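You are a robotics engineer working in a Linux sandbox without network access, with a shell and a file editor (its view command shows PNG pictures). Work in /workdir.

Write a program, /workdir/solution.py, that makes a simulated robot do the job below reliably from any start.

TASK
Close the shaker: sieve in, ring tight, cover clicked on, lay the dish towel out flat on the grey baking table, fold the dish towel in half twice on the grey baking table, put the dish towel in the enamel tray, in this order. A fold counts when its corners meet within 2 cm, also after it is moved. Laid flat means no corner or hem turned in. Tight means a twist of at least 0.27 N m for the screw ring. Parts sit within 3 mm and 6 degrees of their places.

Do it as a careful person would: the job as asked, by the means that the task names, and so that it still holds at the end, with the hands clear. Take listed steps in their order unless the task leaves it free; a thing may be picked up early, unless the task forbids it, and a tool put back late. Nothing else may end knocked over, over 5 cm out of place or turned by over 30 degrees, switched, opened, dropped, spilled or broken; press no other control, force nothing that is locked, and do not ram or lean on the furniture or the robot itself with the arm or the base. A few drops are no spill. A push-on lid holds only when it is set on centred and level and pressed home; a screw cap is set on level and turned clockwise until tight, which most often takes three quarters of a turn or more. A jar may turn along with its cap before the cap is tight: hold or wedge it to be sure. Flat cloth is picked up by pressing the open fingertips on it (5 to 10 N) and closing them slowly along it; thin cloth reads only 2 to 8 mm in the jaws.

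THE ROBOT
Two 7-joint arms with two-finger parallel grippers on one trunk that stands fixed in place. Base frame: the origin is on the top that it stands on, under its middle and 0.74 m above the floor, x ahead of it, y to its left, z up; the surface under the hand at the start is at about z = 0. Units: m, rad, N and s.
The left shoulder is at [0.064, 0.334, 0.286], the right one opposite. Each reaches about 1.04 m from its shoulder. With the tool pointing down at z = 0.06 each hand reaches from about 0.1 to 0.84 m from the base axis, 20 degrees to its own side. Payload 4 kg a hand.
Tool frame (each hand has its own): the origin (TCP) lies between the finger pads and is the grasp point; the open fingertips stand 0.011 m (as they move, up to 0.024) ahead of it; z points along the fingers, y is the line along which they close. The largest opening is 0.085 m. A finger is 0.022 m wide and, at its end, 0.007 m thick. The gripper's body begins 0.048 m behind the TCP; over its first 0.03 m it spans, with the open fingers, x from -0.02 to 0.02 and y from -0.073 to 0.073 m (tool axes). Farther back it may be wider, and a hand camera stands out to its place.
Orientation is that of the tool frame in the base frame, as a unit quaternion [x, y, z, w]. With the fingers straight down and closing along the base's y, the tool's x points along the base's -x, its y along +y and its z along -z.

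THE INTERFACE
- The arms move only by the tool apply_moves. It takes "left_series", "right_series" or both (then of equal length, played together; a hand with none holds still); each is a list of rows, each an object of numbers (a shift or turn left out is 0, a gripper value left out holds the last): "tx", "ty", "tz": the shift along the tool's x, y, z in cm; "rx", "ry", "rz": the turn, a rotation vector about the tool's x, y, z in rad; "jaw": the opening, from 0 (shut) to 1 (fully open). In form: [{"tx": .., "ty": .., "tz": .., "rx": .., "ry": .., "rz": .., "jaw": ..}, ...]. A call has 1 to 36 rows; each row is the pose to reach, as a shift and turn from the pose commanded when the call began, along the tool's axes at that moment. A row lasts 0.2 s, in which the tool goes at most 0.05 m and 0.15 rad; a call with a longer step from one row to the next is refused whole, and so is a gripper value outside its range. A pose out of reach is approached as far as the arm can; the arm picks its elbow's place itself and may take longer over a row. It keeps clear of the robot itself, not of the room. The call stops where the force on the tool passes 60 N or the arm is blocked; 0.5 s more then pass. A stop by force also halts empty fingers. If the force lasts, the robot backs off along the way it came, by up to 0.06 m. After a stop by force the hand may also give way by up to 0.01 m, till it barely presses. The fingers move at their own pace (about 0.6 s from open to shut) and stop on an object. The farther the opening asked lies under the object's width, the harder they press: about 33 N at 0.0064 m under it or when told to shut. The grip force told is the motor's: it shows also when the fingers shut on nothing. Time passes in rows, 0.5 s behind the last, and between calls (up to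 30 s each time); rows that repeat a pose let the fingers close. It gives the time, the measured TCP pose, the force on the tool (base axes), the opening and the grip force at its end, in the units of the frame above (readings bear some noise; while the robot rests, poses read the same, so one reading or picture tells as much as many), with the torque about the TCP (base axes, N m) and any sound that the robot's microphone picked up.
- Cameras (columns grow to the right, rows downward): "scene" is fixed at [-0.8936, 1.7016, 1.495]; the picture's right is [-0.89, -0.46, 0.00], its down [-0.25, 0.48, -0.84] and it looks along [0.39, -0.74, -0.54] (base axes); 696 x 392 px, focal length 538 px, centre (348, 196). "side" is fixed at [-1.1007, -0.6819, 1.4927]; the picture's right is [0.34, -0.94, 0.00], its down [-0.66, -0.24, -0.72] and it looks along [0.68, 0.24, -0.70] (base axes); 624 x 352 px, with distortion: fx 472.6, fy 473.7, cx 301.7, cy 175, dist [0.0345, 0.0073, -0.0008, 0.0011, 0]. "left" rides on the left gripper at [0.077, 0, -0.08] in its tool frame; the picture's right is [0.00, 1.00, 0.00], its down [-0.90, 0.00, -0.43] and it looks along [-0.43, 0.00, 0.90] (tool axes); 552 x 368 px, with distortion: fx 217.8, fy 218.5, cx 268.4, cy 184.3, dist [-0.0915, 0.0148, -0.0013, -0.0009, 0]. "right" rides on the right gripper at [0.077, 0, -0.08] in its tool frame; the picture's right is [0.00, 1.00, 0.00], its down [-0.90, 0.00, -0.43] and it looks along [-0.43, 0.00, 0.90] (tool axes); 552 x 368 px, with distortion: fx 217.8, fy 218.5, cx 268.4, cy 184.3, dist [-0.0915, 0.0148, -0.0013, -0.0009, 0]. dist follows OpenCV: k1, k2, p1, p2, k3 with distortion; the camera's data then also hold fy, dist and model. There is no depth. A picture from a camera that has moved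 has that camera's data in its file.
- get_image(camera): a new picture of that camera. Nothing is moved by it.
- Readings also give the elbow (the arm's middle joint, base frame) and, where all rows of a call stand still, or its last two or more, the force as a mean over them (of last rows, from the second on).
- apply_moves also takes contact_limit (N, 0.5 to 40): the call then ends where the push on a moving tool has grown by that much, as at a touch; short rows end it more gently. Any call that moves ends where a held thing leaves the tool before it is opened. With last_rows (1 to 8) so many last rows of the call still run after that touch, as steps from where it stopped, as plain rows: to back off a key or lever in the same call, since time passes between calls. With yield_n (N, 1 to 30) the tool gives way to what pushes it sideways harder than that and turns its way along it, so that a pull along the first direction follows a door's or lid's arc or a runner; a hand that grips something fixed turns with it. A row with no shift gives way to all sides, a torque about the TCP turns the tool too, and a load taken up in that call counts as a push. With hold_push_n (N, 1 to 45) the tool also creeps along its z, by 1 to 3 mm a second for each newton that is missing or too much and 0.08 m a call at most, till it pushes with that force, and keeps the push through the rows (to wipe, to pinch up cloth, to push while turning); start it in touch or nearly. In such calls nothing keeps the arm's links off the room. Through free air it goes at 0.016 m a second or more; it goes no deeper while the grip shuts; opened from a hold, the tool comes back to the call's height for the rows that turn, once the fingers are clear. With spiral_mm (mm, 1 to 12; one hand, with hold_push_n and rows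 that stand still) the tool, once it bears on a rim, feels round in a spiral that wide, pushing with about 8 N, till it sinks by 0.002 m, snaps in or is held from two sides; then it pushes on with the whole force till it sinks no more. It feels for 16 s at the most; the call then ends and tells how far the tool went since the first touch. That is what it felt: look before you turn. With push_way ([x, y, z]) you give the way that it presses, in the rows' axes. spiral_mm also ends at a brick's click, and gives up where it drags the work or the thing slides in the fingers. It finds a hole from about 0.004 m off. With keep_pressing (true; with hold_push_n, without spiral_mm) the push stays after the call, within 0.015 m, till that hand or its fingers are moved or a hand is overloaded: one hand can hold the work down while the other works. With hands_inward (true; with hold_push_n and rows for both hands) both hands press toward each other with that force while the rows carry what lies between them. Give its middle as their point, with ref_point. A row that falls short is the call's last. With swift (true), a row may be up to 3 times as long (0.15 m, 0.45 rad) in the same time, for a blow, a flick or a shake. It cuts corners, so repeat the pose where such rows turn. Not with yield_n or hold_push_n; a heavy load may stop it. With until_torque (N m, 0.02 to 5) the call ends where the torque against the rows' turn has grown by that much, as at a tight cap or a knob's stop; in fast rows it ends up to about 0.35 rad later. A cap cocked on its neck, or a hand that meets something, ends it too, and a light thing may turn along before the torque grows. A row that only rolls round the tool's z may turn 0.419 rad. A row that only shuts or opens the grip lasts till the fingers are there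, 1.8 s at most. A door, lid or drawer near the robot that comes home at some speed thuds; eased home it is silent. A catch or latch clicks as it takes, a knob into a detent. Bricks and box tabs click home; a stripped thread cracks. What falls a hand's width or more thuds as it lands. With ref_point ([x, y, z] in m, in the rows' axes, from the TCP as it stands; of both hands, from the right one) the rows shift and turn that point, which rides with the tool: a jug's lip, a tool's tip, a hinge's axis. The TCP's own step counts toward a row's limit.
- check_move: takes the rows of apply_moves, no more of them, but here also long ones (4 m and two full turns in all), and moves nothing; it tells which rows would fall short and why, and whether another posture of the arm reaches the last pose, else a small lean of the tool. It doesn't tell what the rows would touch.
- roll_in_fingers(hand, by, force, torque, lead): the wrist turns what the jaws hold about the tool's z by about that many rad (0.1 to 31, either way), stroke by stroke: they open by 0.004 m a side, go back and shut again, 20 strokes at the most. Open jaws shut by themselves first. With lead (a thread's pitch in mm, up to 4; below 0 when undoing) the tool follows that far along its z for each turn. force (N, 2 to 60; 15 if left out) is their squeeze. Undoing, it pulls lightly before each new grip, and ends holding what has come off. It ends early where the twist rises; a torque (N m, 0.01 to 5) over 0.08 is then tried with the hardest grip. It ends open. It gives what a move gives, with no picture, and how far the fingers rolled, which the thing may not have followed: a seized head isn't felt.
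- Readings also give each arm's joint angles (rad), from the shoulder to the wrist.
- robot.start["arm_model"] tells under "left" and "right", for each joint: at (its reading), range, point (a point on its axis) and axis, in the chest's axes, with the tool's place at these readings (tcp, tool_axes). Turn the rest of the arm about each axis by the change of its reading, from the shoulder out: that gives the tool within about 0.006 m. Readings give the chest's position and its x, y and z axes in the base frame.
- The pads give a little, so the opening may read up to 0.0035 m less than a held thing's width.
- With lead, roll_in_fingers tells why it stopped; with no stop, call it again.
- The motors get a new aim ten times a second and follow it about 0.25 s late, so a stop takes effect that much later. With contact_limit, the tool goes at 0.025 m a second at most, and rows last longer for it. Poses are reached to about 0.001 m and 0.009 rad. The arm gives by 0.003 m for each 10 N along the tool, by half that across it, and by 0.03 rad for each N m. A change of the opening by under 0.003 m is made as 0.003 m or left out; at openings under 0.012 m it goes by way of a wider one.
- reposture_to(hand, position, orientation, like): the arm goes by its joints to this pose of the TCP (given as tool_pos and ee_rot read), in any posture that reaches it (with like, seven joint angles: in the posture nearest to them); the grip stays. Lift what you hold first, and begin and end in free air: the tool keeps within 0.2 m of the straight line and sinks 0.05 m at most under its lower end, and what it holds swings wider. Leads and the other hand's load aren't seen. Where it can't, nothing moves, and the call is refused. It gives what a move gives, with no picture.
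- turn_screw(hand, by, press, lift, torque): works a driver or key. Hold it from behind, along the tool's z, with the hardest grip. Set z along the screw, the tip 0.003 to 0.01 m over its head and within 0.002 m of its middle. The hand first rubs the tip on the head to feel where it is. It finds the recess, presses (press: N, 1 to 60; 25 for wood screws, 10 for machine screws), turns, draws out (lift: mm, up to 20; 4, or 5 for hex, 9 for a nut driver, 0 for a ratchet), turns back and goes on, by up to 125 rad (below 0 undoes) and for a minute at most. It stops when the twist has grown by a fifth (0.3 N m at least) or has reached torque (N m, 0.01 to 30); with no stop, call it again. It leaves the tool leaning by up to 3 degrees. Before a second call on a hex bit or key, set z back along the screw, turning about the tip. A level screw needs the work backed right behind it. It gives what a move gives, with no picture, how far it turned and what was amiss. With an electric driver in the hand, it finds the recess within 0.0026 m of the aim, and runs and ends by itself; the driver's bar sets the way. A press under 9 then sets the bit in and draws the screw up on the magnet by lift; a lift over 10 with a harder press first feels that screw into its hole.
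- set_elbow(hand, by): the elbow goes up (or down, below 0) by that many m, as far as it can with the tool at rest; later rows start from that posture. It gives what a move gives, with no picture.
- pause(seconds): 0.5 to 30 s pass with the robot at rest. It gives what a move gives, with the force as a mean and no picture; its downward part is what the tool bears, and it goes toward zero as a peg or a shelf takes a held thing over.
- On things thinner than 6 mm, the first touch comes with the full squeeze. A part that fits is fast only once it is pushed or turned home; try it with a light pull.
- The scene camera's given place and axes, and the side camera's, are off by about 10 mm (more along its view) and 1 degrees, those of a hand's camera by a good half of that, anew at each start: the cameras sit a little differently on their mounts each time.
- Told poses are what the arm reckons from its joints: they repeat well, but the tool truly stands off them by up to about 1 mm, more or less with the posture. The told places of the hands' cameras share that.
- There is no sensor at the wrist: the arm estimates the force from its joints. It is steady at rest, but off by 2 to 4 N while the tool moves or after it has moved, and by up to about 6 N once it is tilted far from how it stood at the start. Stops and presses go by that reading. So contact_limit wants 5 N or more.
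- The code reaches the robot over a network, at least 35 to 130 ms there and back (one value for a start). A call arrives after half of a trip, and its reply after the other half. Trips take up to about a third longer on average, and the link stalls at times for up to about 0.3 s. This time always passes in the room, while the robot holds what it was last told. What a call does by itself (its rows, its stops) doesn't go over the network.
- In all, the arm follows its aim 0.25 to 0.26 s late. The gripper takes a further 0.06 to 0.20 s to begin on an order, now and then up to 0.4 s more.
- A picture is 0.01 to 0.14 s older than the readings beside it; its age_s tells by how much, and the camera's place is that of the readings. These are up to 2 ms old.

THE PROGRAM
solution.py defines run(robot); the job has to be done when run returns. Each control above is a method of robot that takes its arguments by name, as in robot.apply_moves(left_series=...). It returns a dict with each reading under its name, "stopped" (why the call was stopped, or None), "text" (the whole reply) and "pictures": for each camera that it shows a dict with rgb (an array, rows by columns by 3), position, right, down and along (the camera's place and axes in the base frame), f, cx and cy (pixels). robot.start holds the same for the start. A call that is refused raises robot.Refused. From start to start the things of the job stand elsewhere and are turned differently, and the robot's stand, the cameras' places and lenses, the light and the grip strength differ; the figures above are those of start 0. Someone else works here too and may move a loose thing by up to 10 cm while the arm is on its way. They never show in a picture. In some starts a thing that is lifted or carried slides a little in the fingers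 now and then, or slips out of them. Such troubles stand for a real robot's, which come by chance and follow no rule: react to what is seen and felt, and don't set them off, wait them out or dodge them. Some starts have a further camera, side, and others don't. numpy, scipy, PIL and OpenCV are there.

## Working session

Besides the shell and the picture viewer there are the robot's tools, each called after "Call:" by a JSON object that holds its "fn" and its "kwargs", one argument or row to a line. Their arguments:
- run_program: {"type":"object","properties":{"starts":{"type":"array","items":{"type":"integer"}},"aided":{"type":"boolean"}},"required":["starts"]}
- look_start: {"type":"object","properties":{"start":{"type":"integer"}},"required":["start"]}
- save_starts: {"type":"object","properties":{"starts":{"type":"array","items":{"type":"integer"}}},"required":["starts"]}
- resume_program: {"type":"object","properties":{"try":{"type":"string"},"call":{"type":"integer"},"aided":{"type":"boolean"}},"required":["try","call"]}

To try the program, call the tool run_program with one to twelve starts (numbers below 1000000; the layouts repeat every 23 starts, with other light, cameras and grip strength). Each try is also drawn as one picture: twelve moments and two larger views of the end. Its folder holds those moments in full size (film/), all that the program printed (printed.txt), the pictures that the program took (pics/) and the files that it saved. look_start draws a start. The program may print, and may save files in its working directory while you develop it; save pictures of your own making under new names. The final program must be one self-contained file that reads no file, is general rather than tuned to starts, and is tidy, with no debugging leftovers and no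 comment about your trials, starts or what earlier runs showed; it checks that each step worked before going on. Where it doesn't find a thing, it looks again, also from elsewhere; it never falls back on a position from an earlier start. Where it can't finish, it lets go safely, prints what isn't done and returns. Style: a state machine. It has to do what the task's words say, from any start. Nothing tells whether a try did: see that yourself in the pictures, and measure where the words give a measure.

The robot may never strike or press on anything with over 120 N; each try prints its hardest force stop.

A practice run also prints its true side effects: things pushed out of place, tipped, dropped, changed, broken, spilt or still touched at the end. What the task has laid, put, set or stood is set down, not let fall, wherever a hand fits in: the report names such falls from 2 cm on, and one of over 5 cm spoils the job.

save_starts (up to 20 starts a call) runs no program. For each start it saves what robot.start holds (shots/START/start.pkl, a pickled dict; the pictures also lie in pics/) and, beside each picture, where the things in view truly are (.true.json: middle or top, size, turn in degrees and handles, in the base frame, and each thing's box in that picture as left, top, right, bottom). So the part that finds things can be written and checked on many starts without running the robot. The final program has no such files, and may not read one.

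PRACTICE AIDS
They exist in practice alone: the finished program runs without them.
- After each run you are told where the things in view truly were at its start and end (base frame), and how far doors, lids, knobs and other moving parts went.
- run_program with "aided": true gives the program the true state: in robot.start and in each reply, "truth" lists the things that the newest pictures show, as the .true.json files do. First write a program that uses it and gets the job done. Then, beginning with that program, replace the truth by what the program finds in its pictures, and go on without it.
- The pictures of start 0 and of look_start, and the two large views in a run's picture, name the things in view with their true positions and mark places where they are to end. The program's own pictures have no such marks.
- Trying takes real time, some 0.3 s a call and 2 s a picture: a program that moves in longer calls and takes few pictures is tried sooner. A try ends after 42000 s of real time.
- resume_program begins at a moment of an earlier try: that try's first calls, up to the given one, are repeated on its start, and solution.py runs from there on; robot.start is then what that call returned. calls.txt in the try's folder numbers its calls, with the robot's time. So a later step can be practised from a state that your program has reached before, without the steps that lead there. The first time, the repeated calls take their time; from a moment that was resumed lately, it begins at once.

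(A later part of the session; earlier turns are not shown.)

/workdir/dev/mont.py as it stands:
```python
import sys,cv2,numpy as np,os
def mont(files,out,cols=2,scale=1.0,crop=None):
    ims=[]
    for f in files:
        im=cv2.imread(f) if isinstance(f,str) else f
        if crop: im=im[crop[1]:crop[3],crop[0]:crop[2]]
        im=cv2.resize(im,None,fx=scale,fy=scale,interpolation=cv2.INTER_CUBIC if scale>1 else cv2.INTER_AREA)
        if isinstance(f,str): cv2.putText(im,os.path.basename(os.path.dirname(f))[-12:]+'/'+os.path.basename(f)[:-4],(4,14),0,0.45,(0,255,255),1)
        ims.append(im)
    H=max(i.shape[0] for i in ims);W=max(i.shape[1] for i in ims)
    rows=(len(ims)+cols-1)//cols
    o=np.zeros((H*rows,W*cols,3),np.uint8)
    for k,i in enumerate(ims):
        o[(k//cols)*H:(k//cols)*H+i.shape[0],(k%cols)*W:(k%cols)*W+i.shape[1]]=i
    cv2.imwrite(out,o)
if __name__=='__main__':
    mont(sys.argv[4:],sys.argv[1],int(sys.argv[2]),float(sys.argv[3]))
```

```bash
cd /workdir && grep -v " pic " runs/075_start4/log.txt | cut -c1-220 | head -120
```

```text
STATE inspect call 0 t 470.3
1 apply t=472.5(3) l [0.4901, 0.1805, 0.2802] F[-1.0, 0.6, 0.5] w0.0851 g0 r [0.4904, -0.1799, 0.2798] F[-1.0, 0.4, 0.1] w0.0851 g0
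GAPS survey (688 -239 1) (671 234 22) (338 245 1) (359 -235 12) 01:473 32:480 03:329 12:333 02:597 13:563 0.99
RECT [[684, -242], [681, 244], [336, 239], [352, -241]] sides [487, 344, 480, 332] bulge 6 skew 7 blunt [6, 10, 4, 9]
STATE inspect corners call 3 t 472.5
STATE smooth call 3 t 472.5
4 apply t=478.1(7) l [0.5868, 0.1602, 0.0659] F[-1.4, -1.0, 2.5] w0.0605 g0 r [0.5904, -0.1602, 0.0659] F[-1.2, 2.1, 0.5] w0.0605 g0
7 apply t=480.0(2) l [0.6691, 0.2451, 0.0651] F[-1.6, -1.0, 1.3] w0.0605 g0 r [0.6728, -0.2435, 0.0665] F[-1.3, 1.5, -0.2] w0.0605 g0
CORNER left [681, 244] reach [1, -9] breadth [6, 27] height 14 true ('c1', 'd', 14, 'z', 22)
CORNER right [684, -242] reach [-4, -4] breadth [9, 9] height 0 true ('c0', 'd', 0, 'z', 1)
10 apply t=482.1(2) l [0.6619, 0.2309, 0.03] F[1.0, -1.0, 2.0] w0.0552 g0
11 apply t=484.5(8) l [0.662, 0.2309, 0.0297] F[0.9, -0.6, 3.2] w0.0016 g35
12 apply t=488.2(17) l [0.6593, 0.2285, 0.0402] F[-0.9, -2.0, 2.3] w0.0016 g36
13 apply t=489.6(5) l [0.6594, 0.2287, 0.0402] F[-1.4, -1.1, 2.2] w0.0355 g0
14 apply t=491.4(4) l [0.6601, 0.2282, 0.1003] F[-0.1, 0.5, 1.8] w0.0355 g0
15 apply t=492.4(1) l [0.599, 0.2275, 0.0994] F[0.6, -0.5, 1.9] w0.0355 g0
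16 apply t=493.4(1) l [0.5878, 0.1619, 0.0668] F[-1.0, 1.5, 2.1] w0.0605 g0
18 apply t=495.1(2) l [0.6702, 0.2454, 0.0654] F[-0.1, -2.1, 0.8] w0.0605 g0
CORNER left [681, 244] reach [0, -3] breadth [3, 16] height 4 true ('c1', 'd', 1, 'z', 12)
20 apply t=496.6(3) l [0.6701, 0.2434, 0.0288] F[-2.1, -1.8, 1.1] w0.0557 g0
21 apply t=498.2(6) l [0.6701, 0.2439, 0.0297] F[-0.7, -2.0, 1.6] w0.0013 g35
22 apply t=501.8(17) l [0.6678, 0.2418, 0.0398] F[-0.4, 0.6, 1.1] w0.0013 g35
23 apply t=503.2(5) l [0.6677, 0.2417, 0.0396] F[-0.5, 0.6, 1.2] w0.0352 g0
24 apply t=504.2(2) l [0.6678, 0.2419, 0.1007] F[0.5, 0.8, 1.2] w0.0352 g0
25 apply t=505.2(1) l [0.5995, 0.2423, 0.0998] F[0.0, 1.6, 3.9] w0.0352 g0
26 apply t=506.2(1) l [0.5878, 0.1607, 0.0665] F[1.5, -0.3, 2.4] w0.0605 g0
28 apply t=507.9(2) l [0.6701, 0.245, 0.066] F[-0.2, 0.1, 1.9] w0.0605 g0
CORNER left [681, 244] reach [6, 0] breadth [3, 11] height 8 true ('c1', 'd', 0, 'z', 14)
30 apply t=509.4(2) l [0.6696, 0.2438, 0.0294] F[-1.1, 1.2, 1.3] w0.0552 g0
31 apply t=511.6(7) l [0.6698, 0.2439, 0.0295] F[-1.1, 1.1, 0.6] w0.0013 g36
32 apply t=515.2(15) l [0.6665, 0.2419, 0.0399] F[-2.1, -0.3, 2.4] w0.0013 g36
33 apply t=516.6(4) l [0.6663, 0.2417, 0.0396] F[-2.2, -0.2, 2.3] w0.0352 g0
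34 apply t=517.8(2) l [0.6661, 0.241, 0.1] F[0.2, 0.2, 1.3] w0.0352 g0
35 apply t=518.9(1) l [0.6004, 0.2415, 0.1003] F[-0.3, -0.2, 2.3] w0.0352 g0
36 apply t=520.7(2) l [0.5876, 0.1617, 0.0655] F[-1.0, 1.3, 3.3] w0.0605 g0
38 apply t=523.2(3) l [0.6693, 0.2433, 0.067] F[-0.1, 0.0, 2.1] w0.0605 g0
CORNER left [681, 244] reach [5, 1] breadth [3, 11] height 5 true ('c1', 'd', 0, 'z', 12)
40 apply t=525.1(2) l [0.6002, 0.2431, 0.0668] F[-1.5, -0.1, 1.7] w0.0605 g0 r [0.6004, -0.2426, 0.0664] F[-0.9, 0.2, 1.3] w0.0605 g0
41 apply t=529.7(6) l [0.4272, 0.1532, 0.0628] F[0.6, 0.9, 0.6] w0.0605 g0 r [0.4381, -0.1524, 0.0636] F[0.6, 0.5, 0.5] w0.0605 g0
44 apply t=531.6(2) l [0.3416, 0.2326, 0.0646] F[1.1, 0.8, -0.7] w0.0605 g0 r [0.3571, -0.2356, 0.0654] F[-1.5, 0.5, 0.5] w0.0605 g0
CORNER left [336, 239] reach [2, 2] breadth [13, 11] height -1 true ('c2', 'd', -3, 'z', 1)
CORNER right [352, -241] reach [-1, -7] breadth [13, 28] height 6 true ('c3', 'd', 9, 'z', 12)
47 apply t=533.2(2) r [0.3607, -0.232, 0.0263] F[-1.1, -0.1, 0.1] w0.0552 g0
48 apply t=535.4(8) r [0.3612, -0.2315, 0.0267] F[-0.4, -0.6, -0.7] w0.0013 g35
49 apply t=539.0(17) r [0.3622, -0.2291, 0.0382] F[-2.2, 1.3, 0.4] w0.0013 g36
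50 apply t=540.4(4) r [0.3624, -0.2291, 0.0383] F[-2.3, 1.4, 0.3] w0.0352 g0
51 apply t=541.4(1) r [0.3628, -0.2287, 0.0988] F[-0.9, 0.4, 0.0] w0.0352 g0
52 apply t=543.0(2) r [0.4387, -0.1523, 0.0628] F[-1.4, -0.7, 0.4] w0.0605 g0
54 apply t=544.8(2) r [0.3576, -0.2349, 0.0641] F[-0.9, 1.0, 0.2] w0.0605 g0
CORNER right [352, -241] reach [2, 1] breadth [7, 10] height 1 true ('c3', 'd', -2, 'z', 4)
STATE inspect call 55 t 544.8
56 apply t=547.2(3) l [0.4907, 0.1816, 0.2794] F[-0.3, -0.6, 0.4] w0.0851 g0 r [0.4901, -0.1782, 0.28] F[-0.8, 0.2, 0.4] w0.0851 g0
GAPS survey (689 -239 1) (678 246 12) (338 245 1) (351 -243 4) 01:485 32:488 03:338 12:340 02:597 13:588 0.99
RECT [[684, -245], [681, 244], [337, 238], [351, -242]] sides [489, 344, 481, 333] bulge 7 skew 7 blunt [6, 2, 3, 4]
STATE inspect corners call 58 t 547.2
RECT [[684, -236], [683, 246], [336, 240], [351, -244]] sides [482, 347, 485, 333] bulge 7 skew 2 blunt [2, 4, 5, 4]
STATE first fold call 58 t 547.2
59 apply t=551.3(5) l [0.6005, -0.0009, 0.0862] F[-0.2, -0.8, 0.7] w0.0464 g0 r [0.3637, -0.0012, 0.0862] F[-0.4, -1.1, 0.9] w0.0464 g0
60 apply t=552.4(1) l [0.6573, -0.0007, 0.0861] F[0.5, -1.0, -0.1] w0.0464 g0 r [0.3632, -0.0016, 0.0865] F[-0.1, -0.9, 0.9] w0.0464 g0
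61 apply t=553.4(2) l [0.6574, -0.001, 0.0262] F[-1.1, 1.2, 1.8] w0.0464 g0 r [0.3626, -0.0021, 0.025] F[-0.4, -1.3, 0.1] w0.0464 g0
62 apply t=560.8(45) l [0.6628, -0.0002, 0.0271] F[-2.0, 1.6, 10.7] w0.0067 g5 r [0.3644, -0.0019, 0.0265] F[-2.7, -1.7, 9.8] w0.0029 g31
GAPS shut (696 -220 1) (683 229 11) (341 228 1) (357 -225 4) 01:449 32:453 03:339 12:342 02:571 13:558 0.92
65 apply t=562.4(9) l [0.6602, -0.0, 0.0343] F[-1.1, -0.4, 1.4] w0.0024 g34 r [0.364, -0.002, 0.0373] F[-0.1, -0.2, 0.2] w0.0024 g30
66 apply t=565.6(22) l [0.5983, -0.1846, 0.2832] F[-1.9, 0.8, 0.2] w0.0024 g34 r [0.3019, -0.1848, 0.2825] F[-0.8, 0.7, -0.5] w0.0024 g30
GAPS apex (627 -200 27) (619 -167 33) (279 -176 29) (293 -207 34) 01:34 32:34 03:334 12:340 02:348 13:328 0.07
69 apply t=569.3(31) l [0.5976, 0.1425, 0.0302] F[-2.5, -0.2, 3.1] w0.0019 g34 r [0.3003, 0.1414, 0.0306] F[0.5, -2.0, 0.0] w0.0024 g30
GAPS landed (628 -101 2) (621 -101 1) (278 -97 1) (288 -100 6) 01:7 32:11 03:340 12:343 02:350 13:333 0.52
71 apply t=570.4(7) l [0.5982, 0.1419, 0.0326] F[-0.4, 0.0, 2.7] w0.0253 g0 r [0.3019, 0.1433, 0.0349] F[0.4, -1.6, -0.9] w0.0253 g0
72 apply t=571.6(4) l [0.598, 0.1692, 0.0973] F[-0.8, 0.5, 0.6] w0.0253 g0 r [0.3025, 0.1683, 0.098] F[0.4, -1.5, 0.9] w0.0253 g0
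STATE inspect half call 72 t 571.6
73 apply t=575.3(5) l [0.4917, 0.1795, 0.2807] F[1.6, 0.8, 1.0] w0.0848 g0 r [0.4886, -0.1813, 0.2794] F[-1.0, 0.7, -0.4] w0.0848 g0
GAPS survey (628 -101 2) (621 -101 1) (278 -97 1) (288 -99 6) 01:7 32:11 03:340 12:343 02:350 13:333 0.52
RECT [[278, -98], [622, -103], [625, 140], [282, 137]] sides [344, 243, 343, 236] bulge 6 skew 5 blunt [5, 4, 3, 2]
STATE second fold call 75 t 575.3
76 apply t=579.3(5) l [0.473, 0.148, 0.28] F[0.4, 1.7, 0.1] w0.0688 g0
77 apply t=582.9(6) l [0.4536, 0.1159, 0.0812] F[-0.1, -0.4, 0.4] w0.0688 g0 r [0.455, -0.0842, 0.0806] F[-1.4, 0.3, 0.9] w0.0688 g0
78 apply t=583.9(3) l [0.4548, 0.1171, 0.0216] F[-0.9, -0.5, -0.3] w0.0688 g0 r [0.4559, -0.0841, 0.022] F[-1.6, 0.1, 0.3] w0.0688 g0
79 apply t=588.0(37) l [0.4565, 0.1142, 0.0263] F[-0.8, -0.6, 9.8] w0.0099 g34 r [0.4564, -0.0829, 0.0267] F[-1.0, 0.6, 10.1] w0.0125 g33
GAPS shut (605 -100 2) (601 -99 1) (305 -99 1) (317 -100 6) 01:4 32:13 03:288 12:296 02:300 13:284 0.43
82 apply t=589.0(6) l [0.4551, 0.1158, 0.036] F[-0.1, -0.5, 0.3] w0.0045 g15 r [0.4546, -0.0835, 0.0362] F[-0.2, 1.4, -1.2] w0.0120 g32
83 apply t=594.2(52) l [0.318, 0.1775, 0.2047] F[2.3, 1.2, -0.4] w0.0035 g35 r [0.5151, 0.1955, 0.2047] F[-1.2, 0.6, 1.0] w0.0115 g31
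GAPS apex (514 226 27) (441 227 1) (436 82 1) (535 184 47) 01:77 32:149 03:51 12:145 02:165 13:113 0.14
86 apply t=597.5(27) l [0.3426, -0.0693, 0.0316] F[2.5, 2.4, 1.1] w0.0035 g35 r [0.5415, -0.0511, 0.033] F[-2.7, 2.5, -0.4] w0.0024 g35
GAPS landed (531 109 14) (403 180 1) (451 56 1) (537 67 1) 01:146 32:86 03:44 12:132 02:96 13:175 0.3
88 apply t=598.6(7) l [0.3429, -0.0699, 0.0351] F[0.2, 1.6, -1.5] w0.0248 g0 r [0.541, -0.0512, 0.0349] F[-2.2, 2.6, 0.2] w0.0243 g0
89 apply t=600.2(6) l [0.3448, -0.0982, 0.0967] F[-0.4, 0.9, -1.7] w0.0248 g0 r [0.5438, -0.0791, 0.0975] F[-2.4, 2.7, -0.2] w0.0243 g0
STATE find tray call 89 t 600.2
90 apply t=605.0(6) l [0.4911, 0.1787, 0.2806] F[-0.9, -0.8, -0.1] w0.0851 g0 r [0.2023, -0.6302, 0.3109] F[-1.2, 0.3, -0.4] w0.0851 g0
TRAY [0.134, -0.551, 0.0] -10 0.7362
STATE inspect quarter call 91 t 605.0
92 apply t=610.2(7) l [0.4903, 0.18, 0.2803] F[0.0, 0.4, -0.3] w0.0851 g0 r [0.4898, -0.1802, 0.2813] F[-2.0, -0.8, 0.1] w0.0851 g0
GAPS survey (531 109 15) (403 181 1) (451 56 1) (536 67 1) 01:147 32:85 03:44 12:133 02:96 13:175 0.31
FAILED inspect quarter the corners do not meet
95 apply t=612.0(2) l [0.4903, 0.1801, 0.2803] F[0.0, 0.5, -0.4] w0.0403 g0 r [0.4897, -0.1802, 0.2813] F[-2.1, -0.8, 0.1] w0.0403 g0
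STATE inspect call 95 t 612.0
96 apply t=613.3(1) l [0.4897, 0.1793, 0.2798] F[0.4, 1.0, 0.6] w0.0851 g0 r [0.4899, -0.1804, 0.28] F[-1.5, 0.3, 0.3] w0.0848 g0
GAPS survey (531 109 15) (403 181 1) (451 56 1) (536 67 1) 01:147 32:85 03:44 12:133 02:96 13:175 0.31
RECT [[271, -86], [584, -52], [527, 268], [260, 39]] sides [314, 325, 352, 126] bulge 88 skew 100 blunt [48, 32, 151, 8]
STATE untangle call 98 t 613.3
99 apply t=616.1(4) r [0.4696, -0.4505, 0.2498] F[-1.8, 3.0, -0.2] w0.0848 g0
100 apply t=619.5(7) l [0.4055, 0.1601, 0.0846] F[0.6, -0.1, 0.8] w0.0416 g0
101 apply t=620.5(4) l [0.4053, 0.1614, 0.0248] F[-0.6, 1.6, 0.5] w0.0416 g0
102 apply t=622.1(14) l [0.4065, 0.1593, 0.0251] F[-0.5, -1.8, 8.3] w0.0029 g6
GAPS shut (534 110 12) (402 159 1) (453 59 1) (537 67 1) 01:141 32:84 03:44 12:112 02:96 13:163 0.32
104 apply t=623.0(7) l [0.4056, 0.1614, 0.0466] F[0.3, -0.4, 0.3] w0.0029 g5
105 apply t=623.8(5) r [0.471, -0.4498, 0.2498] F[-1.7, 2.9, 0.2] w0.0848 g0
106 apply t=630.0(46) l [0.4724, -0.2812, 0.6083] F[-2.2, 0.9, 5.8] w0.0029 g4
GAPS hang (471 -286 184) (464 -313 608) (505 -388 311) (409 -376 68) 01:424 32:261 03:159 12:309 02:166 13:546 0.14
108 apply t=635.7(37) l [0.4696, 0.3993, 0.0388] F[-0.6, -0.1, 2.7] w0.0029 g6 r [0.4892, -0.1796, 0.2802] F[-2.2, -0.2, 0.1] w0.0848 g0
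GAPS survey (538 49 4) (461 377 15) (560 156 3) (426 -67 3) 01:337 32:260 03:161 12:242 02:109 13:445 0.31
tail [0.406, -0.092, 0.0] 2.366 length 0.4954
110 apply t=639.2(26) r [0.407, -0.081, 0.0841] F[0.2, 0.2, 0.8] w0.0424 g0
111 apply t=640.2(8) r [0.4071, -0.0818, 0.025] F[-2.2, 1.1, 0.0] w0.0424 g0
112 apply t=642.3(19) r [0.4095, -0.081, 0.0258] F[-1.2, 1.9, 7.0] w0.0045 g10
GAPS shut (539 38 4) (461 377 16) (561 156 2) (427 -78 1) 01:348 32:269 03:161 12:242 02:120 13:456 0.31
114 apply t=643.4(9) r [0.407, -0.0822, 0.0461] F[-1.9, 0.7, -1.0] w0.0032 g4
115 apply t=644.6(11) l [0.4696, 0.3989, 0.0389] F[-0.5, 0.2, 2.6] w0.0397 g0
116 apply t=645.6(7) l [0.4697, 0.3984, 0.0993] F[-1.9, 1.0, 2.1] w0.0397 g0
117 apply t=647.5(15) l [0.4704, 0.4501, 0.2505] F[-1.5, -1.4, 1.4] w0.0851 g0
118 apply t=653.5(54) r [0.4697, 0.2814, 0.609] F[-4.0, 5.0, -1.4] w0.0032 g5
```

```bash
cd /workdir && cat src/e_sight.py
```

```text
# ---------------------------------------------------------------- seeing the towel and the tray

LONG, SHORT = 0.49, 0.337       # the towel's sides
Tip = collections.namedtuple('Tip', 'place out angle')
Corner = collections.namedtuple('Corner', 'crease height breadth')


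def disc(radius):
    return cv2.getStructuringElement(cv2.MORPH_ELLIPSE, (2 * radius + 1,) * 2)


def dye(view):
    """How much of the towel's red each pixel shows; wood and enamel, which are yellow too, show none."""
    return view.redness - np.maximum(view.yellowness, 0) * 0.8


class Plan:
    """Views joined into a map of a level plane, with a pixel to the millimetre (rows along x, columns along y)."""

    def __init__(self, views, centre, reach, solids=(), height=0.002):
        self.origin = vec(centre[0] - reach[0], centre[1] - reach[1], height)
        cells = np.moveaxis(np.mgrid[:int(2000 * reach[0]), :int(2000 * reach[1])], 0, -1)
        points = self.world(cells)
        self.dye, self.level, self.yellow, best = (np.zeros(cells.shape[:2], np.float32) for _ in range(4))
        for view in views:
            coarse = view.project(self.world(np.moveaxis(np.mgrid[1.5:len(cells):4, 1.5:cells.shape[1]:4], 0, -1)))
            pixels = cv2.resize(coarse.astype(np.float32), None, fx=4, fy=4)[:len(cells), :cells.shape[1]]
            pixels = np.pad(pixels, [(0, n - m) for n, m in zip(cells.shape, pixels.shape)], 'edge')
            sharpness = (sample(view.clear(solids, 4), pixels) > 0.99) * (view.place[2] - height) / norm(points - view.place) ** 3
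            better = sharpness > best
            for target, image in ((self.dye, dye(view)), (self.level, view.level), (self.yellow, view.yellowness)):
                target[better] = sample(image, pixels)[better]
            best = np.maximum(best, sharpness)
        self.seen = best > 0

    def world(self, cells):
        return self.origin + np.concatenate([cells * 0.001, np.zeros(np.shape(cells)[:-1] + (1,))], axis=-1)

    def at(self, image, points):
        return sample(image.astype(np.float32), (points - self.origin)[..., 1::-1] * 1000)

    def grain(self, points, way):
        """How well the checks round these points run along and across a direction, from -1 to 1."""
        smooth = cv2.GaussianBlur(self.dye, (0, 0), 1.5)
        slope = (cv2.Sobel(smooth, -1, 0, 1) + 1j * cv2.Sobel(smooth, -1, 1, 0)) * np.exp(-1j * heading(way))
        power = np.abs(slope) ** 2 * cv2.erode(self.seen.astype(np.uint8), disc(5))
        fit, misfit = (self.at(cv2.blur(power * wave(4 * np.angle(slope)), (36, 36)), points) for wave in (np.cos, np.sin))
        return fit / (np.hypot(fit, misfit) + 1e-3)

    def towel(self):
        """The cells that the towel covers: its checks, with the pale stripes between them closed."""
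        dyed = self.dye > np.maximum(0.1, 0.45 * cv2.dilate(self.dye, disc(3)))
        dyed = cv2.morphologyEx(dyed.astype(np.uint8), cv2.MORPH_OPEN, np.ones((3, 3)))
        dyed &= cv2.dilate((self.dye > 0.45).astype(np.uint8), disc(16))
        patches = blobs(cv2.morphologyEx(dyed, cv2.MORPH_CLOSE, disc(9)), 6000)
        if not patches:
            raise Failed('the towel is not in view')
        return patches[0]


class Outline:
    """The edge of the towel on a plan, as points in order round it."""

    def __init__(self, plan):
        self.plan, self.mask = plan, plan.towel()
        cells = max(cv2.findContours(self.mask.astype(np.uint8), cv2.RETR_EXTERNAL, cv2.CHAIN_APPROX_NONE)[0], key=len)
        self.area, cells = cv2.contourArea(cells) * 1e-6, cells[:, 0, ::-1]
        self.points = plan.world(cells) * [1, 1, 0]
        self.true = cv2.erode(plan.seen.astype(np.uint8), disc(4), borderValue=0)[tuple(cells.T)] > 0
        self.centre = plan.world(np.argwhere(self.mask).mean(axis=0)) * [1, 1, 0]

    def line(self, start, end):
        """The straight piece of edge near a stretch: a point on it, and its direction."""
        along = unit(end - start)
        offsets = self.points[self.true] - start
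        near = (0 < offsets @ along) & (offsets @ along < norm(end - start)) & (np.abs(offsets @ np.cross(Z, along)) < 0.02)
        if near.sum() < 25:
            raise Failed("the towel's edge is not in view")
        dx, dy, x, y = cv2.fitLine((offsets[near, :2] * 1000).astype(np.float32), cv2.DIST_L1, 0, 0.01, 0.01).ravel()
        return start + vec(x, y, 0) / 1000, vec(dx, dy, 0) * np.sign(vec(dx, dy, 0) @ along)

    def corner(self, tip, first, second, stretch):
        """Where the edges that leave a tip in about these directions meet, as judged from a stretch of them."""
        for _ in range(2):
            (p, first), (q, second) = (self.line(tip + way * stretch[0], tip + way * stretch[1]) for way in (first, second))
            if abs(first @ second) > 0.9:
                raise Failed('the towel has no corner there')
            tip = p + first * np.linalg.solve(np.c_[first[:2], -second[:2]], (q - p)[:2])[0]
        return tip

    def tips(self):
        """Where the outline comes to a point: the place, the way it points and its angle."""
        ring, found = gaussian_filter1d(self.points, 3, axis=0, mode='wrap'), []
        back, ahead = (unit(np.roll(ring, shift, axis=0) - ring) for shift in (26, -26))
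        angles, out = np.arccos(np.clip((back * ahead).sum(axis=1), -1, 1)), -unit(back + ahead)
        convex = self.plan.at(self.mask, ring - out * 0.01) > self.plan.at(self.mask, ring + out * 0.01)
        angles[~convex | ~minimum_filter1d(self.true, 21, mode='wrap')] = PI
        for i in np.flatnonzero((angles == minimum_filter1d(angles, 51, mode='wrap')) & (angles < 2.5)):
            found.append(Tip(self.points[i], out[i], angles[i]))
        return found

    def long_hem(self, usable=bool):
        """The two tips that are likeliest to be the ends of an uncovered long hem; None if there are none."""
        found = []
        for first, second in itertools.combinations(filter(usable, self.tips()), 2):
            way, length = second.place - first.place, norm(second.place - first.place)
            if LONG - 0.075 < length < LONG + 0.025:
                line, inside = first.place + np.linspace(0.08, 0.92, 16)[:, None] * way, unit(np.cross(Z, way))
                inside *= np.sign(inside @ (self.centre - first.place))
                straight = self.plan.grain(line + inside * 0.028, way).mean()
                bare = 1 - self.plan.at(self.mask, line - inside * 0.02).mean()
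                blunt = sum(max(0, tip.angle - 1.75) for tip in (first, second))
                found.append((straight + 0.5 * bare - blunt - 6 * abs(length - LONG), first, second))
                say('hem', first.place, second.place, 'len %.3f straight %.2f bare %.2f blunt %.2f -> %.2f' % (length, straight, bare, blunt, found[-1][0]))  # DEV
        score, *ends = max(found, key=lambda hem: hem[0], default=[0])
        return ends if score > 0.25 else None

    def corners(self, stretch):
        """The corners of a four-sided towel, anticlockwise, beginning with a long side that runs toward +y or +x."""
        centre, size, angle = cv2.minAreaRect((self.points[:, :2] * 1000).astype(np.float32))
        along = turned(Z * (math.radians(angle) + PI / 2 * (size[1] > size[0])))[:, 0]
        along *= np.sign(along @ (0.5, 1, 0))
        across = np.cross(Z, along)
        return np.array([self.corner((vec(*centre, 0) + along * a * max(size) / 2 + across * b * min(size) / 2) / 1000,
                                     -along * a, -across * b, stretch) for a, b in ((-1, -1), (1, -1), (1, 1), (-1, 1))])

    def bluntness(self, corners):
        return np.array([norm(self.points - corner).min() for corner in corners])

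    def nose(self, corner, out):
        """How far the edge reaches out beyond a corner, and how broad the cloth is just short of there."""
        offsets = self.points[self.true & (norm(self.points - corner) < 0.09)] - corner
        if not len(offsets):
            raise Failed("the towel's corner is not in view")
        reach = (offsets @ out).max()
        return reach, np.ptp(offsets[offsets @ out > reach - 0.004] @ np.cross(Z, out))

    def rectangle(self, long, short, slack, stretch=(0.022, 0.11)):
        """The corners, if the towel is a straight-sided rectangle of this size within the slack; else None."""
        try:
            corners = self.corners(stretch)
        except Failed:
            return None
        sides = np.roll(corners, -1, axis=0) - corners
        points = self.points[self.true & (norm(self.points[:, None] - corners).min(axis=1) > 0.05)]
        bulge = np.abs(np.einsum('psk,sk->ps', points[:, None] - corners, unit(np.cross(Z, sides)))).min(axis=1).max()
        skew = abs(norm(corners[0] - corners[2]) - norm(corners[1] - corners[3]))
        say('RECT', mm(corners[:, :2]), 'sides', mm(norm(sides)), 'bulge', mm(bulge), 'skew', mm(skew), 'blunt', mm(self.bluntness(corners)))  # DEV
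        return corners if max(*np.abs(norm(sides) - (long, short) * 2), bulge, skew / 2) < slack else None

    def middle(self, start, end):
        """The point of the edge halfway between two corners."""
        halfway = (start + end) / 2
        point, along = self.line(halfway - unit(end - start) * 0.07, halfway + unit(end - start) * 0.07)
        return point + along * ((halfway - point) @ along)


class Tray:
    """The enamel tray, found as a rectangle of its size that is creamier than the table."""

    HALF, RIM = vec(0.155, 0.125), 0.028

    def __init__(self, views):
        plan, cell = Plan(views, (0.2, -0.62), (0.264, 0.3), height=self.RIM), 3
        cream = np.clip((cv2.blur(plan.yellow, (5, 5)) - np.percentile(plan.yellow[plan.seen], 40)) / 0.025 - 1, -1, 1)
        votes = (cream * (plan.seen & ~cv2.dilate((plan.dye > 0.15).astype(np.uint8), disc(12)).astype(bool)))[::cell, ::cell]
        grid, fits = np.moveaxis(np.mgrid[-80:81, -80:81], 0, -1) * cell * 0.001, []
        for yaw in np.radians(np.arange(-90, 90, 2)):
            beyond = (np.abs(grid @ turned(Z * yaw)[:2, :2]) - self.HALF).max(axis=-1)
            band = (np.clip(-beyond / 0.002, -1, 1) * (np.abs(beyond) < 0.03)).astype(np.float32)
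            score = cv2.filter2D(votes, -1, band, borderType=cv2.BORDER_CONSTANT) / np.abs(band).sum()
            fits.append((score.max(), yaw, np.array(np.unravel_index(score.argmax(), score.shape))))
        score, yaw, place = max(fits, key=lambda fit: fit[0])
        self.centre, self.axes = plan.world(place * cell) * [1, 1, 0], turned(Z * yaw)
        say('TRAY', self.centre, round(math.degrees(yaw)), float(score))  # DEV
        if score < 0.45:
            raise Failed('the tray is not in view')

    def beyond(self, points):
        """How far points lie outside the rim (below 0: inside)."""
        return (np.abs((points - self.centre) @ self.axes)[..., :2] - self.HALF).max(axis=-1)


def red_patch(view, solids=()):
    """Where the towel lies as one view shows it, as points of the table; None if it does not show."""
    red = cv2.morphologyEx(((dye(view) > 0.45) * view.clear(solids)).astype(np.uint8), cv2.MORPH_OPEN, np.ones((2, 2)))
    for patch in blobs(cv2.morphologyEx(red, cv2.MORPH_CLOSE, disc(6)), 300)[:2]:
        points = view.on_plane(pixels_of(patch), 0.02) * [1, 1, 0]
        x, y, _ = np.median(points, axis=0)
        if -0.07 < x < WALL_X and WALL_Y < y < 0.47:
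            return points
    return None
```

```bash
cd /workdir && ls runs/075_start4/ | grep -E "p0(7[3-9]|8[0-9]|9[0-5])" | grep png; python3 dev/mont.py /tmp/m.png 2 1.2 runs/075_start4/p080lshut.png runs/075_start4/p081rshut.png runs/075_start4/p084lapex.png runs/075_start4/p085rapex.png; grep -v " pic " runs/075_start4/log.txt | grep -E "STATE|GAPS survey|CORNER|FAILED|RECT" | cut -c1-200 | tail -40
```

```text
p074l.png
p075map.png
p075r.png
p080lshut.png
p081rshut.png
p084lapex.png
p085rapex.png
p087rlanded.png
p091r.png
p093l.png
p094map.png
p094r.png
CORNER left [336, 239] reach [2, 2] breadth [13, 11] height -1 true ('c2', 'd', -3, 'z', 1)
CORNER right [352, -241] reach [-1, -7] breadth [13, 28] height 6 true ('c3', 'd', 9, 'z', 12)
CORNER right [352, -241] reach [2, 1] breadth [7, 10] height 1 true ('c3', 'd', -2, 'z', 4)
STATE inspect call 55 t 544.8
GAPS survey (689 -239 1) (678 246 12) (338 245 1) (351 -243 4) 01:485 32:488 03:338 12:340 02:597 13:588 0.99
RECT [[684, -245], [681, 244], [337, 238], [351, -242]] sides [489, 344, 481, 333] bulge 7 skew 7 blunt [6, 2, 3, 4]
STATE inspect corners call 58 t 547.2
RECT [[684, -236], [683, 246], [336, 240], [351, -244]] sides [482, 347, 485, 333] bulge 7 skew 2 blunt [2, 4, 5, 4]
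STATE first fold call 58 t 547.2
STATE inspect half call 72 t 571.6
GAPS survey (628 -101 2) (621 -101 1) (278 -97 1) (288 -99 6) 01:7 32:11 03:340 12:343 02:350 13:333 0.52
RECT [[278, -98], [622, -103], [625, 140], [282, 137]] sides [344, 243, 343, 236] bulge 6 skew 5 blunt [5, 4, 3, 2]
STATE second fold call 75 t 575.3
STATE find tray call 89 t 600.2
STATE inspect quarter call 91 t 605.0
GAPS survey (531 109 15) (403 181 1) (451 56 1) (536 67 1) 01:147 32:85 03:44 12:133 02:96 13:175 0.31
FAILED inspect quarter the corners do not meet
STATE inspect call 95 t 612.0
GAPS survey (531 109 15) (403 181 1) (451 56 1) (536 67 1) 01:147 32:85 03:44 12:133 02:96 13:175 0.31
RECT [[271, -86], [584, -52], [527, 268], [260, 39]] sides [314, 325, 352, 126] bulge 88 skew 100 blunt [48, 32, 151, 8]
STATE untangle call 98 t 613.3
GAPS survey (538 49 4) (461 377 15) (560 156 3) (426 -67 3) 01:337 32:260 03:161 12:242 02:109 13:445 0.31
GAPS survey (409 -295 1) (535 63 18) (398 54 27) (445 -391 5) 01:379 32:448 03:102 12:137 02:350 13:463 0.35
STATE inspect call 134 t 682.8
GAPS survey (668 -164 5) (618 273 22) (356 149 2) (568 -273 9) 01:440 32:472 03:147 12:290 02:441 13:548 0.56
STATE spread call 137 t 685.1
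STATE inspect call 152 t 717.0
GAPS survey (366 -262 2) (334 221 1) (667 243 1) (686 -237 1) 01:484 32:480 03:320 12:333 02:587 13:577 0.95
RECT [[698, -247], [667, 240], [329, 213], [375, -258]] sides [488, 338, 473, 323] bulge 9 skew 12 blunt [18, 2, 7, 1]
STATE spread call 157 t 726.6
STATE inspect call 171 t 752.9
GAPS survey (676 -233 1) (649 235 20) (329 252 1) (340 -231 6) 01:469 32:483 03:336 12:321 02:596 13:559 0.98
RECT [[678, -230], [670, 256], [330, 247], [343, -236]] sides [486, 340, 483, 335] bulge 5 skew 0 blunt [5, 21, 2, 6]
STATE inspect corners call 175 t 756.2
STATE smooth call 175 t 756.2
CORNER left [670, 256] reach [-19, -18] breadth [22, 30] height -3 true ('c1', 'd', 29, 'z', 20)
CORNER right [678, -230] reach [-2, -3] breadth [16, 23] height 2 true ('c0', 'd', -1, 'z', 1)
CORNER left [330, 247] reach [4, 4] breadth [10, 11] height 0 true ('c2', 'd', -4, 'z', 1)
CORNER right [343, -236] reach [1, -2] breadth [6, 9] height 3 true ('c3', 'd', 2, 'z', 6)
STATE inspect call 188 t 771.3
```

View /tmp/m.png

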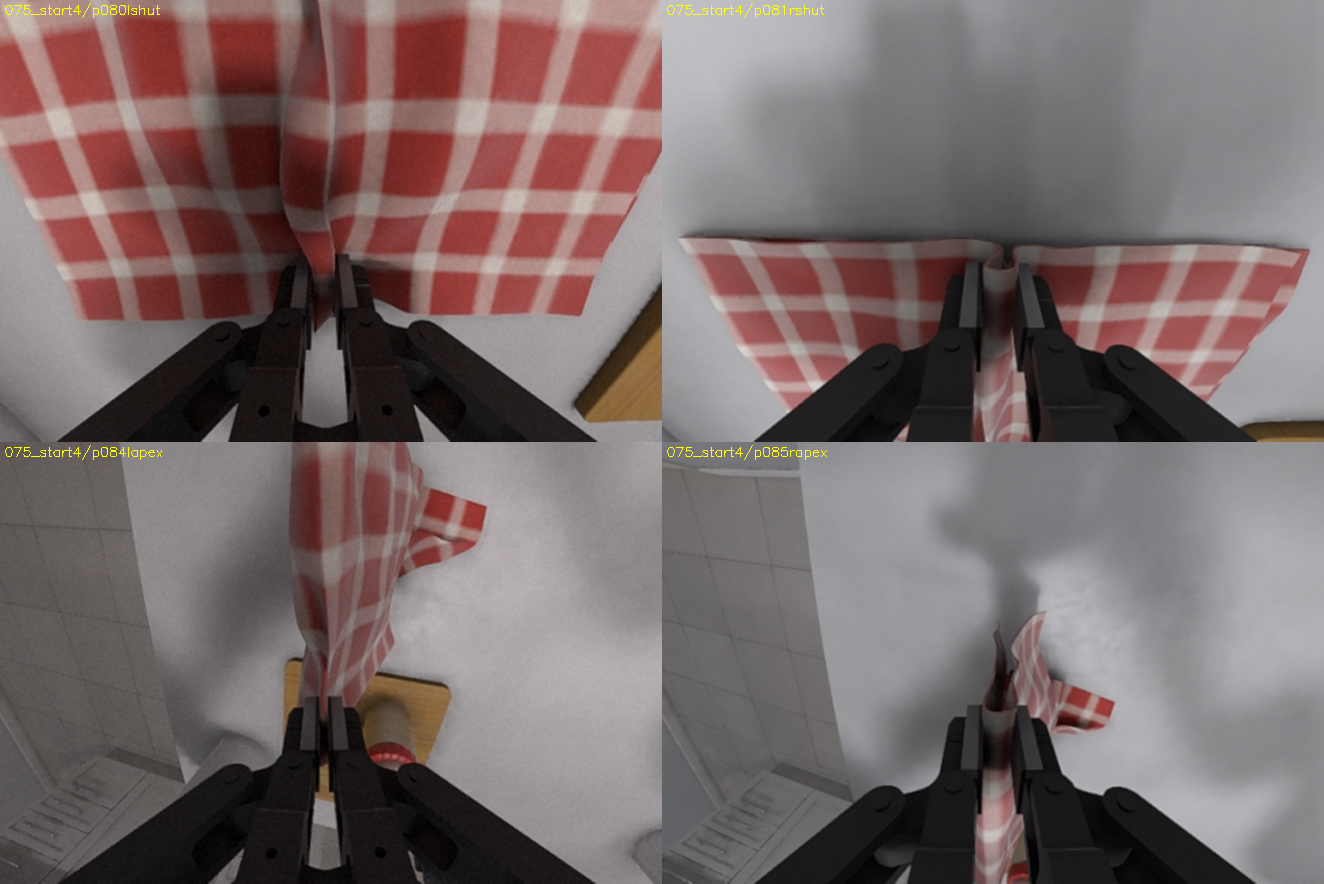

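```bash
cd /workdir && for d in runs/0[3-7]*; do n=$(grep -c "w0.06[89]" $d/log.txt 2>/dev/null); if [ "$n" != "0" ] && [ -n "$n" ]; then echo "== $d $(grep -o "ends = {'left': left[^}]*}" $d/solution.py | head -1)"; grep -v " pic " $d/log.txt | awk '/GAPS survey/{s=$0} /w0.06[89]/{f=1;next} f&&/ apply /{print "   " substr(s,1,130); print "   " substr($0,1,150); f=0; k=6} k>0&&/GAPS (apex|landed)/{print "      " substr($0,1,130); k-=3}' | head -24; fi; done 2>/dev/null | head -150
```

```text
== runs/057_start3 
   GAPS survey (465 -180 1) (446 63 15) (467 387 23) (402 -69 6) 01:244 32:460 03:127 12:324 02:567 13:139 0.38
   37 apply t=75.1(17) r [0.4673, -0.1502, 0.0243] F[-0.7, -0.3, 7.5] w0.0032 g6
== runs/057_start6 
   GAPS survey (624 -352 1) (537 49 1) (607 179 5) (445 -120 3) 01:410 32:340 03:293 12:147 02:531 13:192 0.53
   73 apply t=139.2(2) l [0.4716, 0.45, 0.2495] F[-0.3, -0.8, 0.0] w0.0403 g0 r [0.6001, -0.3354, 0.0903] F[-0.3, 0.9, -0.4] w0.0400 g0
   GAPS survey (629 -361 10) (537 49 1) (607 179 5) (442 -131 3) 01:420 32:351 03:296 12:147 02:540 13:203 0.56
   90 apply t=163.2(18) l [0.63, 0.1655, 0.0256] F[-0.9, -1.0, 7.8] w0.0052 g6
== runs/060_start6 
   GAPS survey (271 -98 4) (273 -96 1) (616 -98 3) (611 -100 21) 01:4 32:18 03:340 12:343 02:345 13:338 0.51
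   42 apply t=501.1(23) l [0.4491, 0.1254, 0.0256] F[-1.2, -4.9, 9.9] w0.0041 g25 r [0.4457, -0.082, 0.0267] F[0.5, 1.8, 9.4] w0.0044 g25
      GAPS apex (537 192 38) (531 192 37) (530 193 34) (525 235 47) 01:6 32:44 03:45 12:3 02:8 13:44 0.07
      GAPS landed (553 91 2) (547 100 1) (547 105 5) (545 98 25) 01:10 32:21 03:25 12:6 02:15 13:24 0.24
== runs/064_start6 
   GAPS survey (278 -96 4) (280 -95 1) (623 -95 3) (615 -98 24) 01:3 32:22 03:337 12:343 02:345 13:335 0.52
   54 apply t=496.8(31) l [0.4556, 0.1269, 0.0258] F[1.5, -1.9, 10.3] w0.0041 g29 r [0.4514, -0.0805, 0.0269] F[1.5, 1.7, 8.4] w0.0044 g25
      GAPS apex (536 199 36) (532 206 36) (533 208 34) (525 238 52) 01:8 32:35 03:43 12:2 02:9 13:36 0.06
      GAPS landed (550 92 2) (546 99 2) (546 106 4) (543 98 27) 01:8 32:24 03:26 12:7 02:14 13:25 0.24
== runs/068_start8 ends = {'left': left + X * 0.001, 'right': right + X * 0.005}
   GAPS survey (282 -99 9) (288 -96 8) (629 -100 1) (620 -99 13) 01:6 32:15 03:338 12:341 02:347 13:332 0.51
   298 apply t=532.6(53) l [0.462, 0.1227, 0.0263] F[-1.9, -1.5, 9.8] w0.0039 g34 r [0.4612, -0.0829, 0.0268] F[-1.8, -0.1, 10.3] w0.0120 g33
      GAPS apex (604 -220 29) (610 -186 32) (275 -178 35) (282 -203 47) 01:34 32:28 03:322 12:335 02:331 13:328 0.08
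      GAPS landed (609 -96 23) (622 -91 1) (279 -87 1) (276 -76 1) 01:26 32:11 03:334 12:343 02:330 13:346 0.47
   GAPS survey (609 -95 23) (622 -90 1) (278 -87 1) (276 -76 1) 01:26 32:11 03:334 12:344 02:331 13:346 0.48
   535 apply t=925.8(47) l [0.4518, 0.1151, 0.0267] F[-4.0, -0.5, 12.2] w0.0036 g35 r [0.4506, -0.0761, 0.0272] F[-1.3, -0.2, 8.6] w0.0120 g33
== runs/068_start9 ends = {'left': left + X * 0.001, 'right': right + X * 0.005}
   GAPS survey (620 -102 1) (609 -98 1) (273 -89 1) (281 -96 10) 01:11 32:13 03:339 12:336 02:347 13:328 0.52
   308 apply t=554.2(129) l [0.457, 0.1242, 0.0266] F[-3.3, -2.8, 10.6] w0.0104 g38 r [0.4529, -0.0817, 0.0271] F[-2.4, 1.4, 9.6] w0.0044 g10
      GAPS apex (279 -203 31) (279 -187 24) (617 -176 21) (607 -183 27) 01:17 32:13 03:328 12:338 02:339 13:328 0.07
      GAPS landed (280 -95 17) (280 -97 3) (622 -91 10) (612 -97 9) 01:14 32:11 03:332 12:342 02:342 13:332 0.51
== runs/075_start4 ends = {'left': left + X * 0.001, 'right': right + X * 0.005}
   GAPS survey (628 -101 2) (621 -101 1) (278 -97 1) (288 -99 6) 01:7 32:11 03:340 12:343 02:350 13:333 0.52
   79 apply t=588.0(37) l [0.4565, 0.1142, 0.0263] F[-0.8, -0.6, 9.8] w0.0099 g34 r [0.4564, -0.0829, 0.0267] F[-1.0, 0.6, 10.1] w0.0125 g33
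      GAPS apex (514 226 27) (441 227 1) (436 82 1) (535 184 47) 01:77 32:149 03:51 12:145 02:165 13:113 0.14
      GAPS landed (531 109 14) (403 180 1) (451 56 1) (537 67 1) 01:146 32:86 03:44 12:132 02:96 13:175 0.3
```

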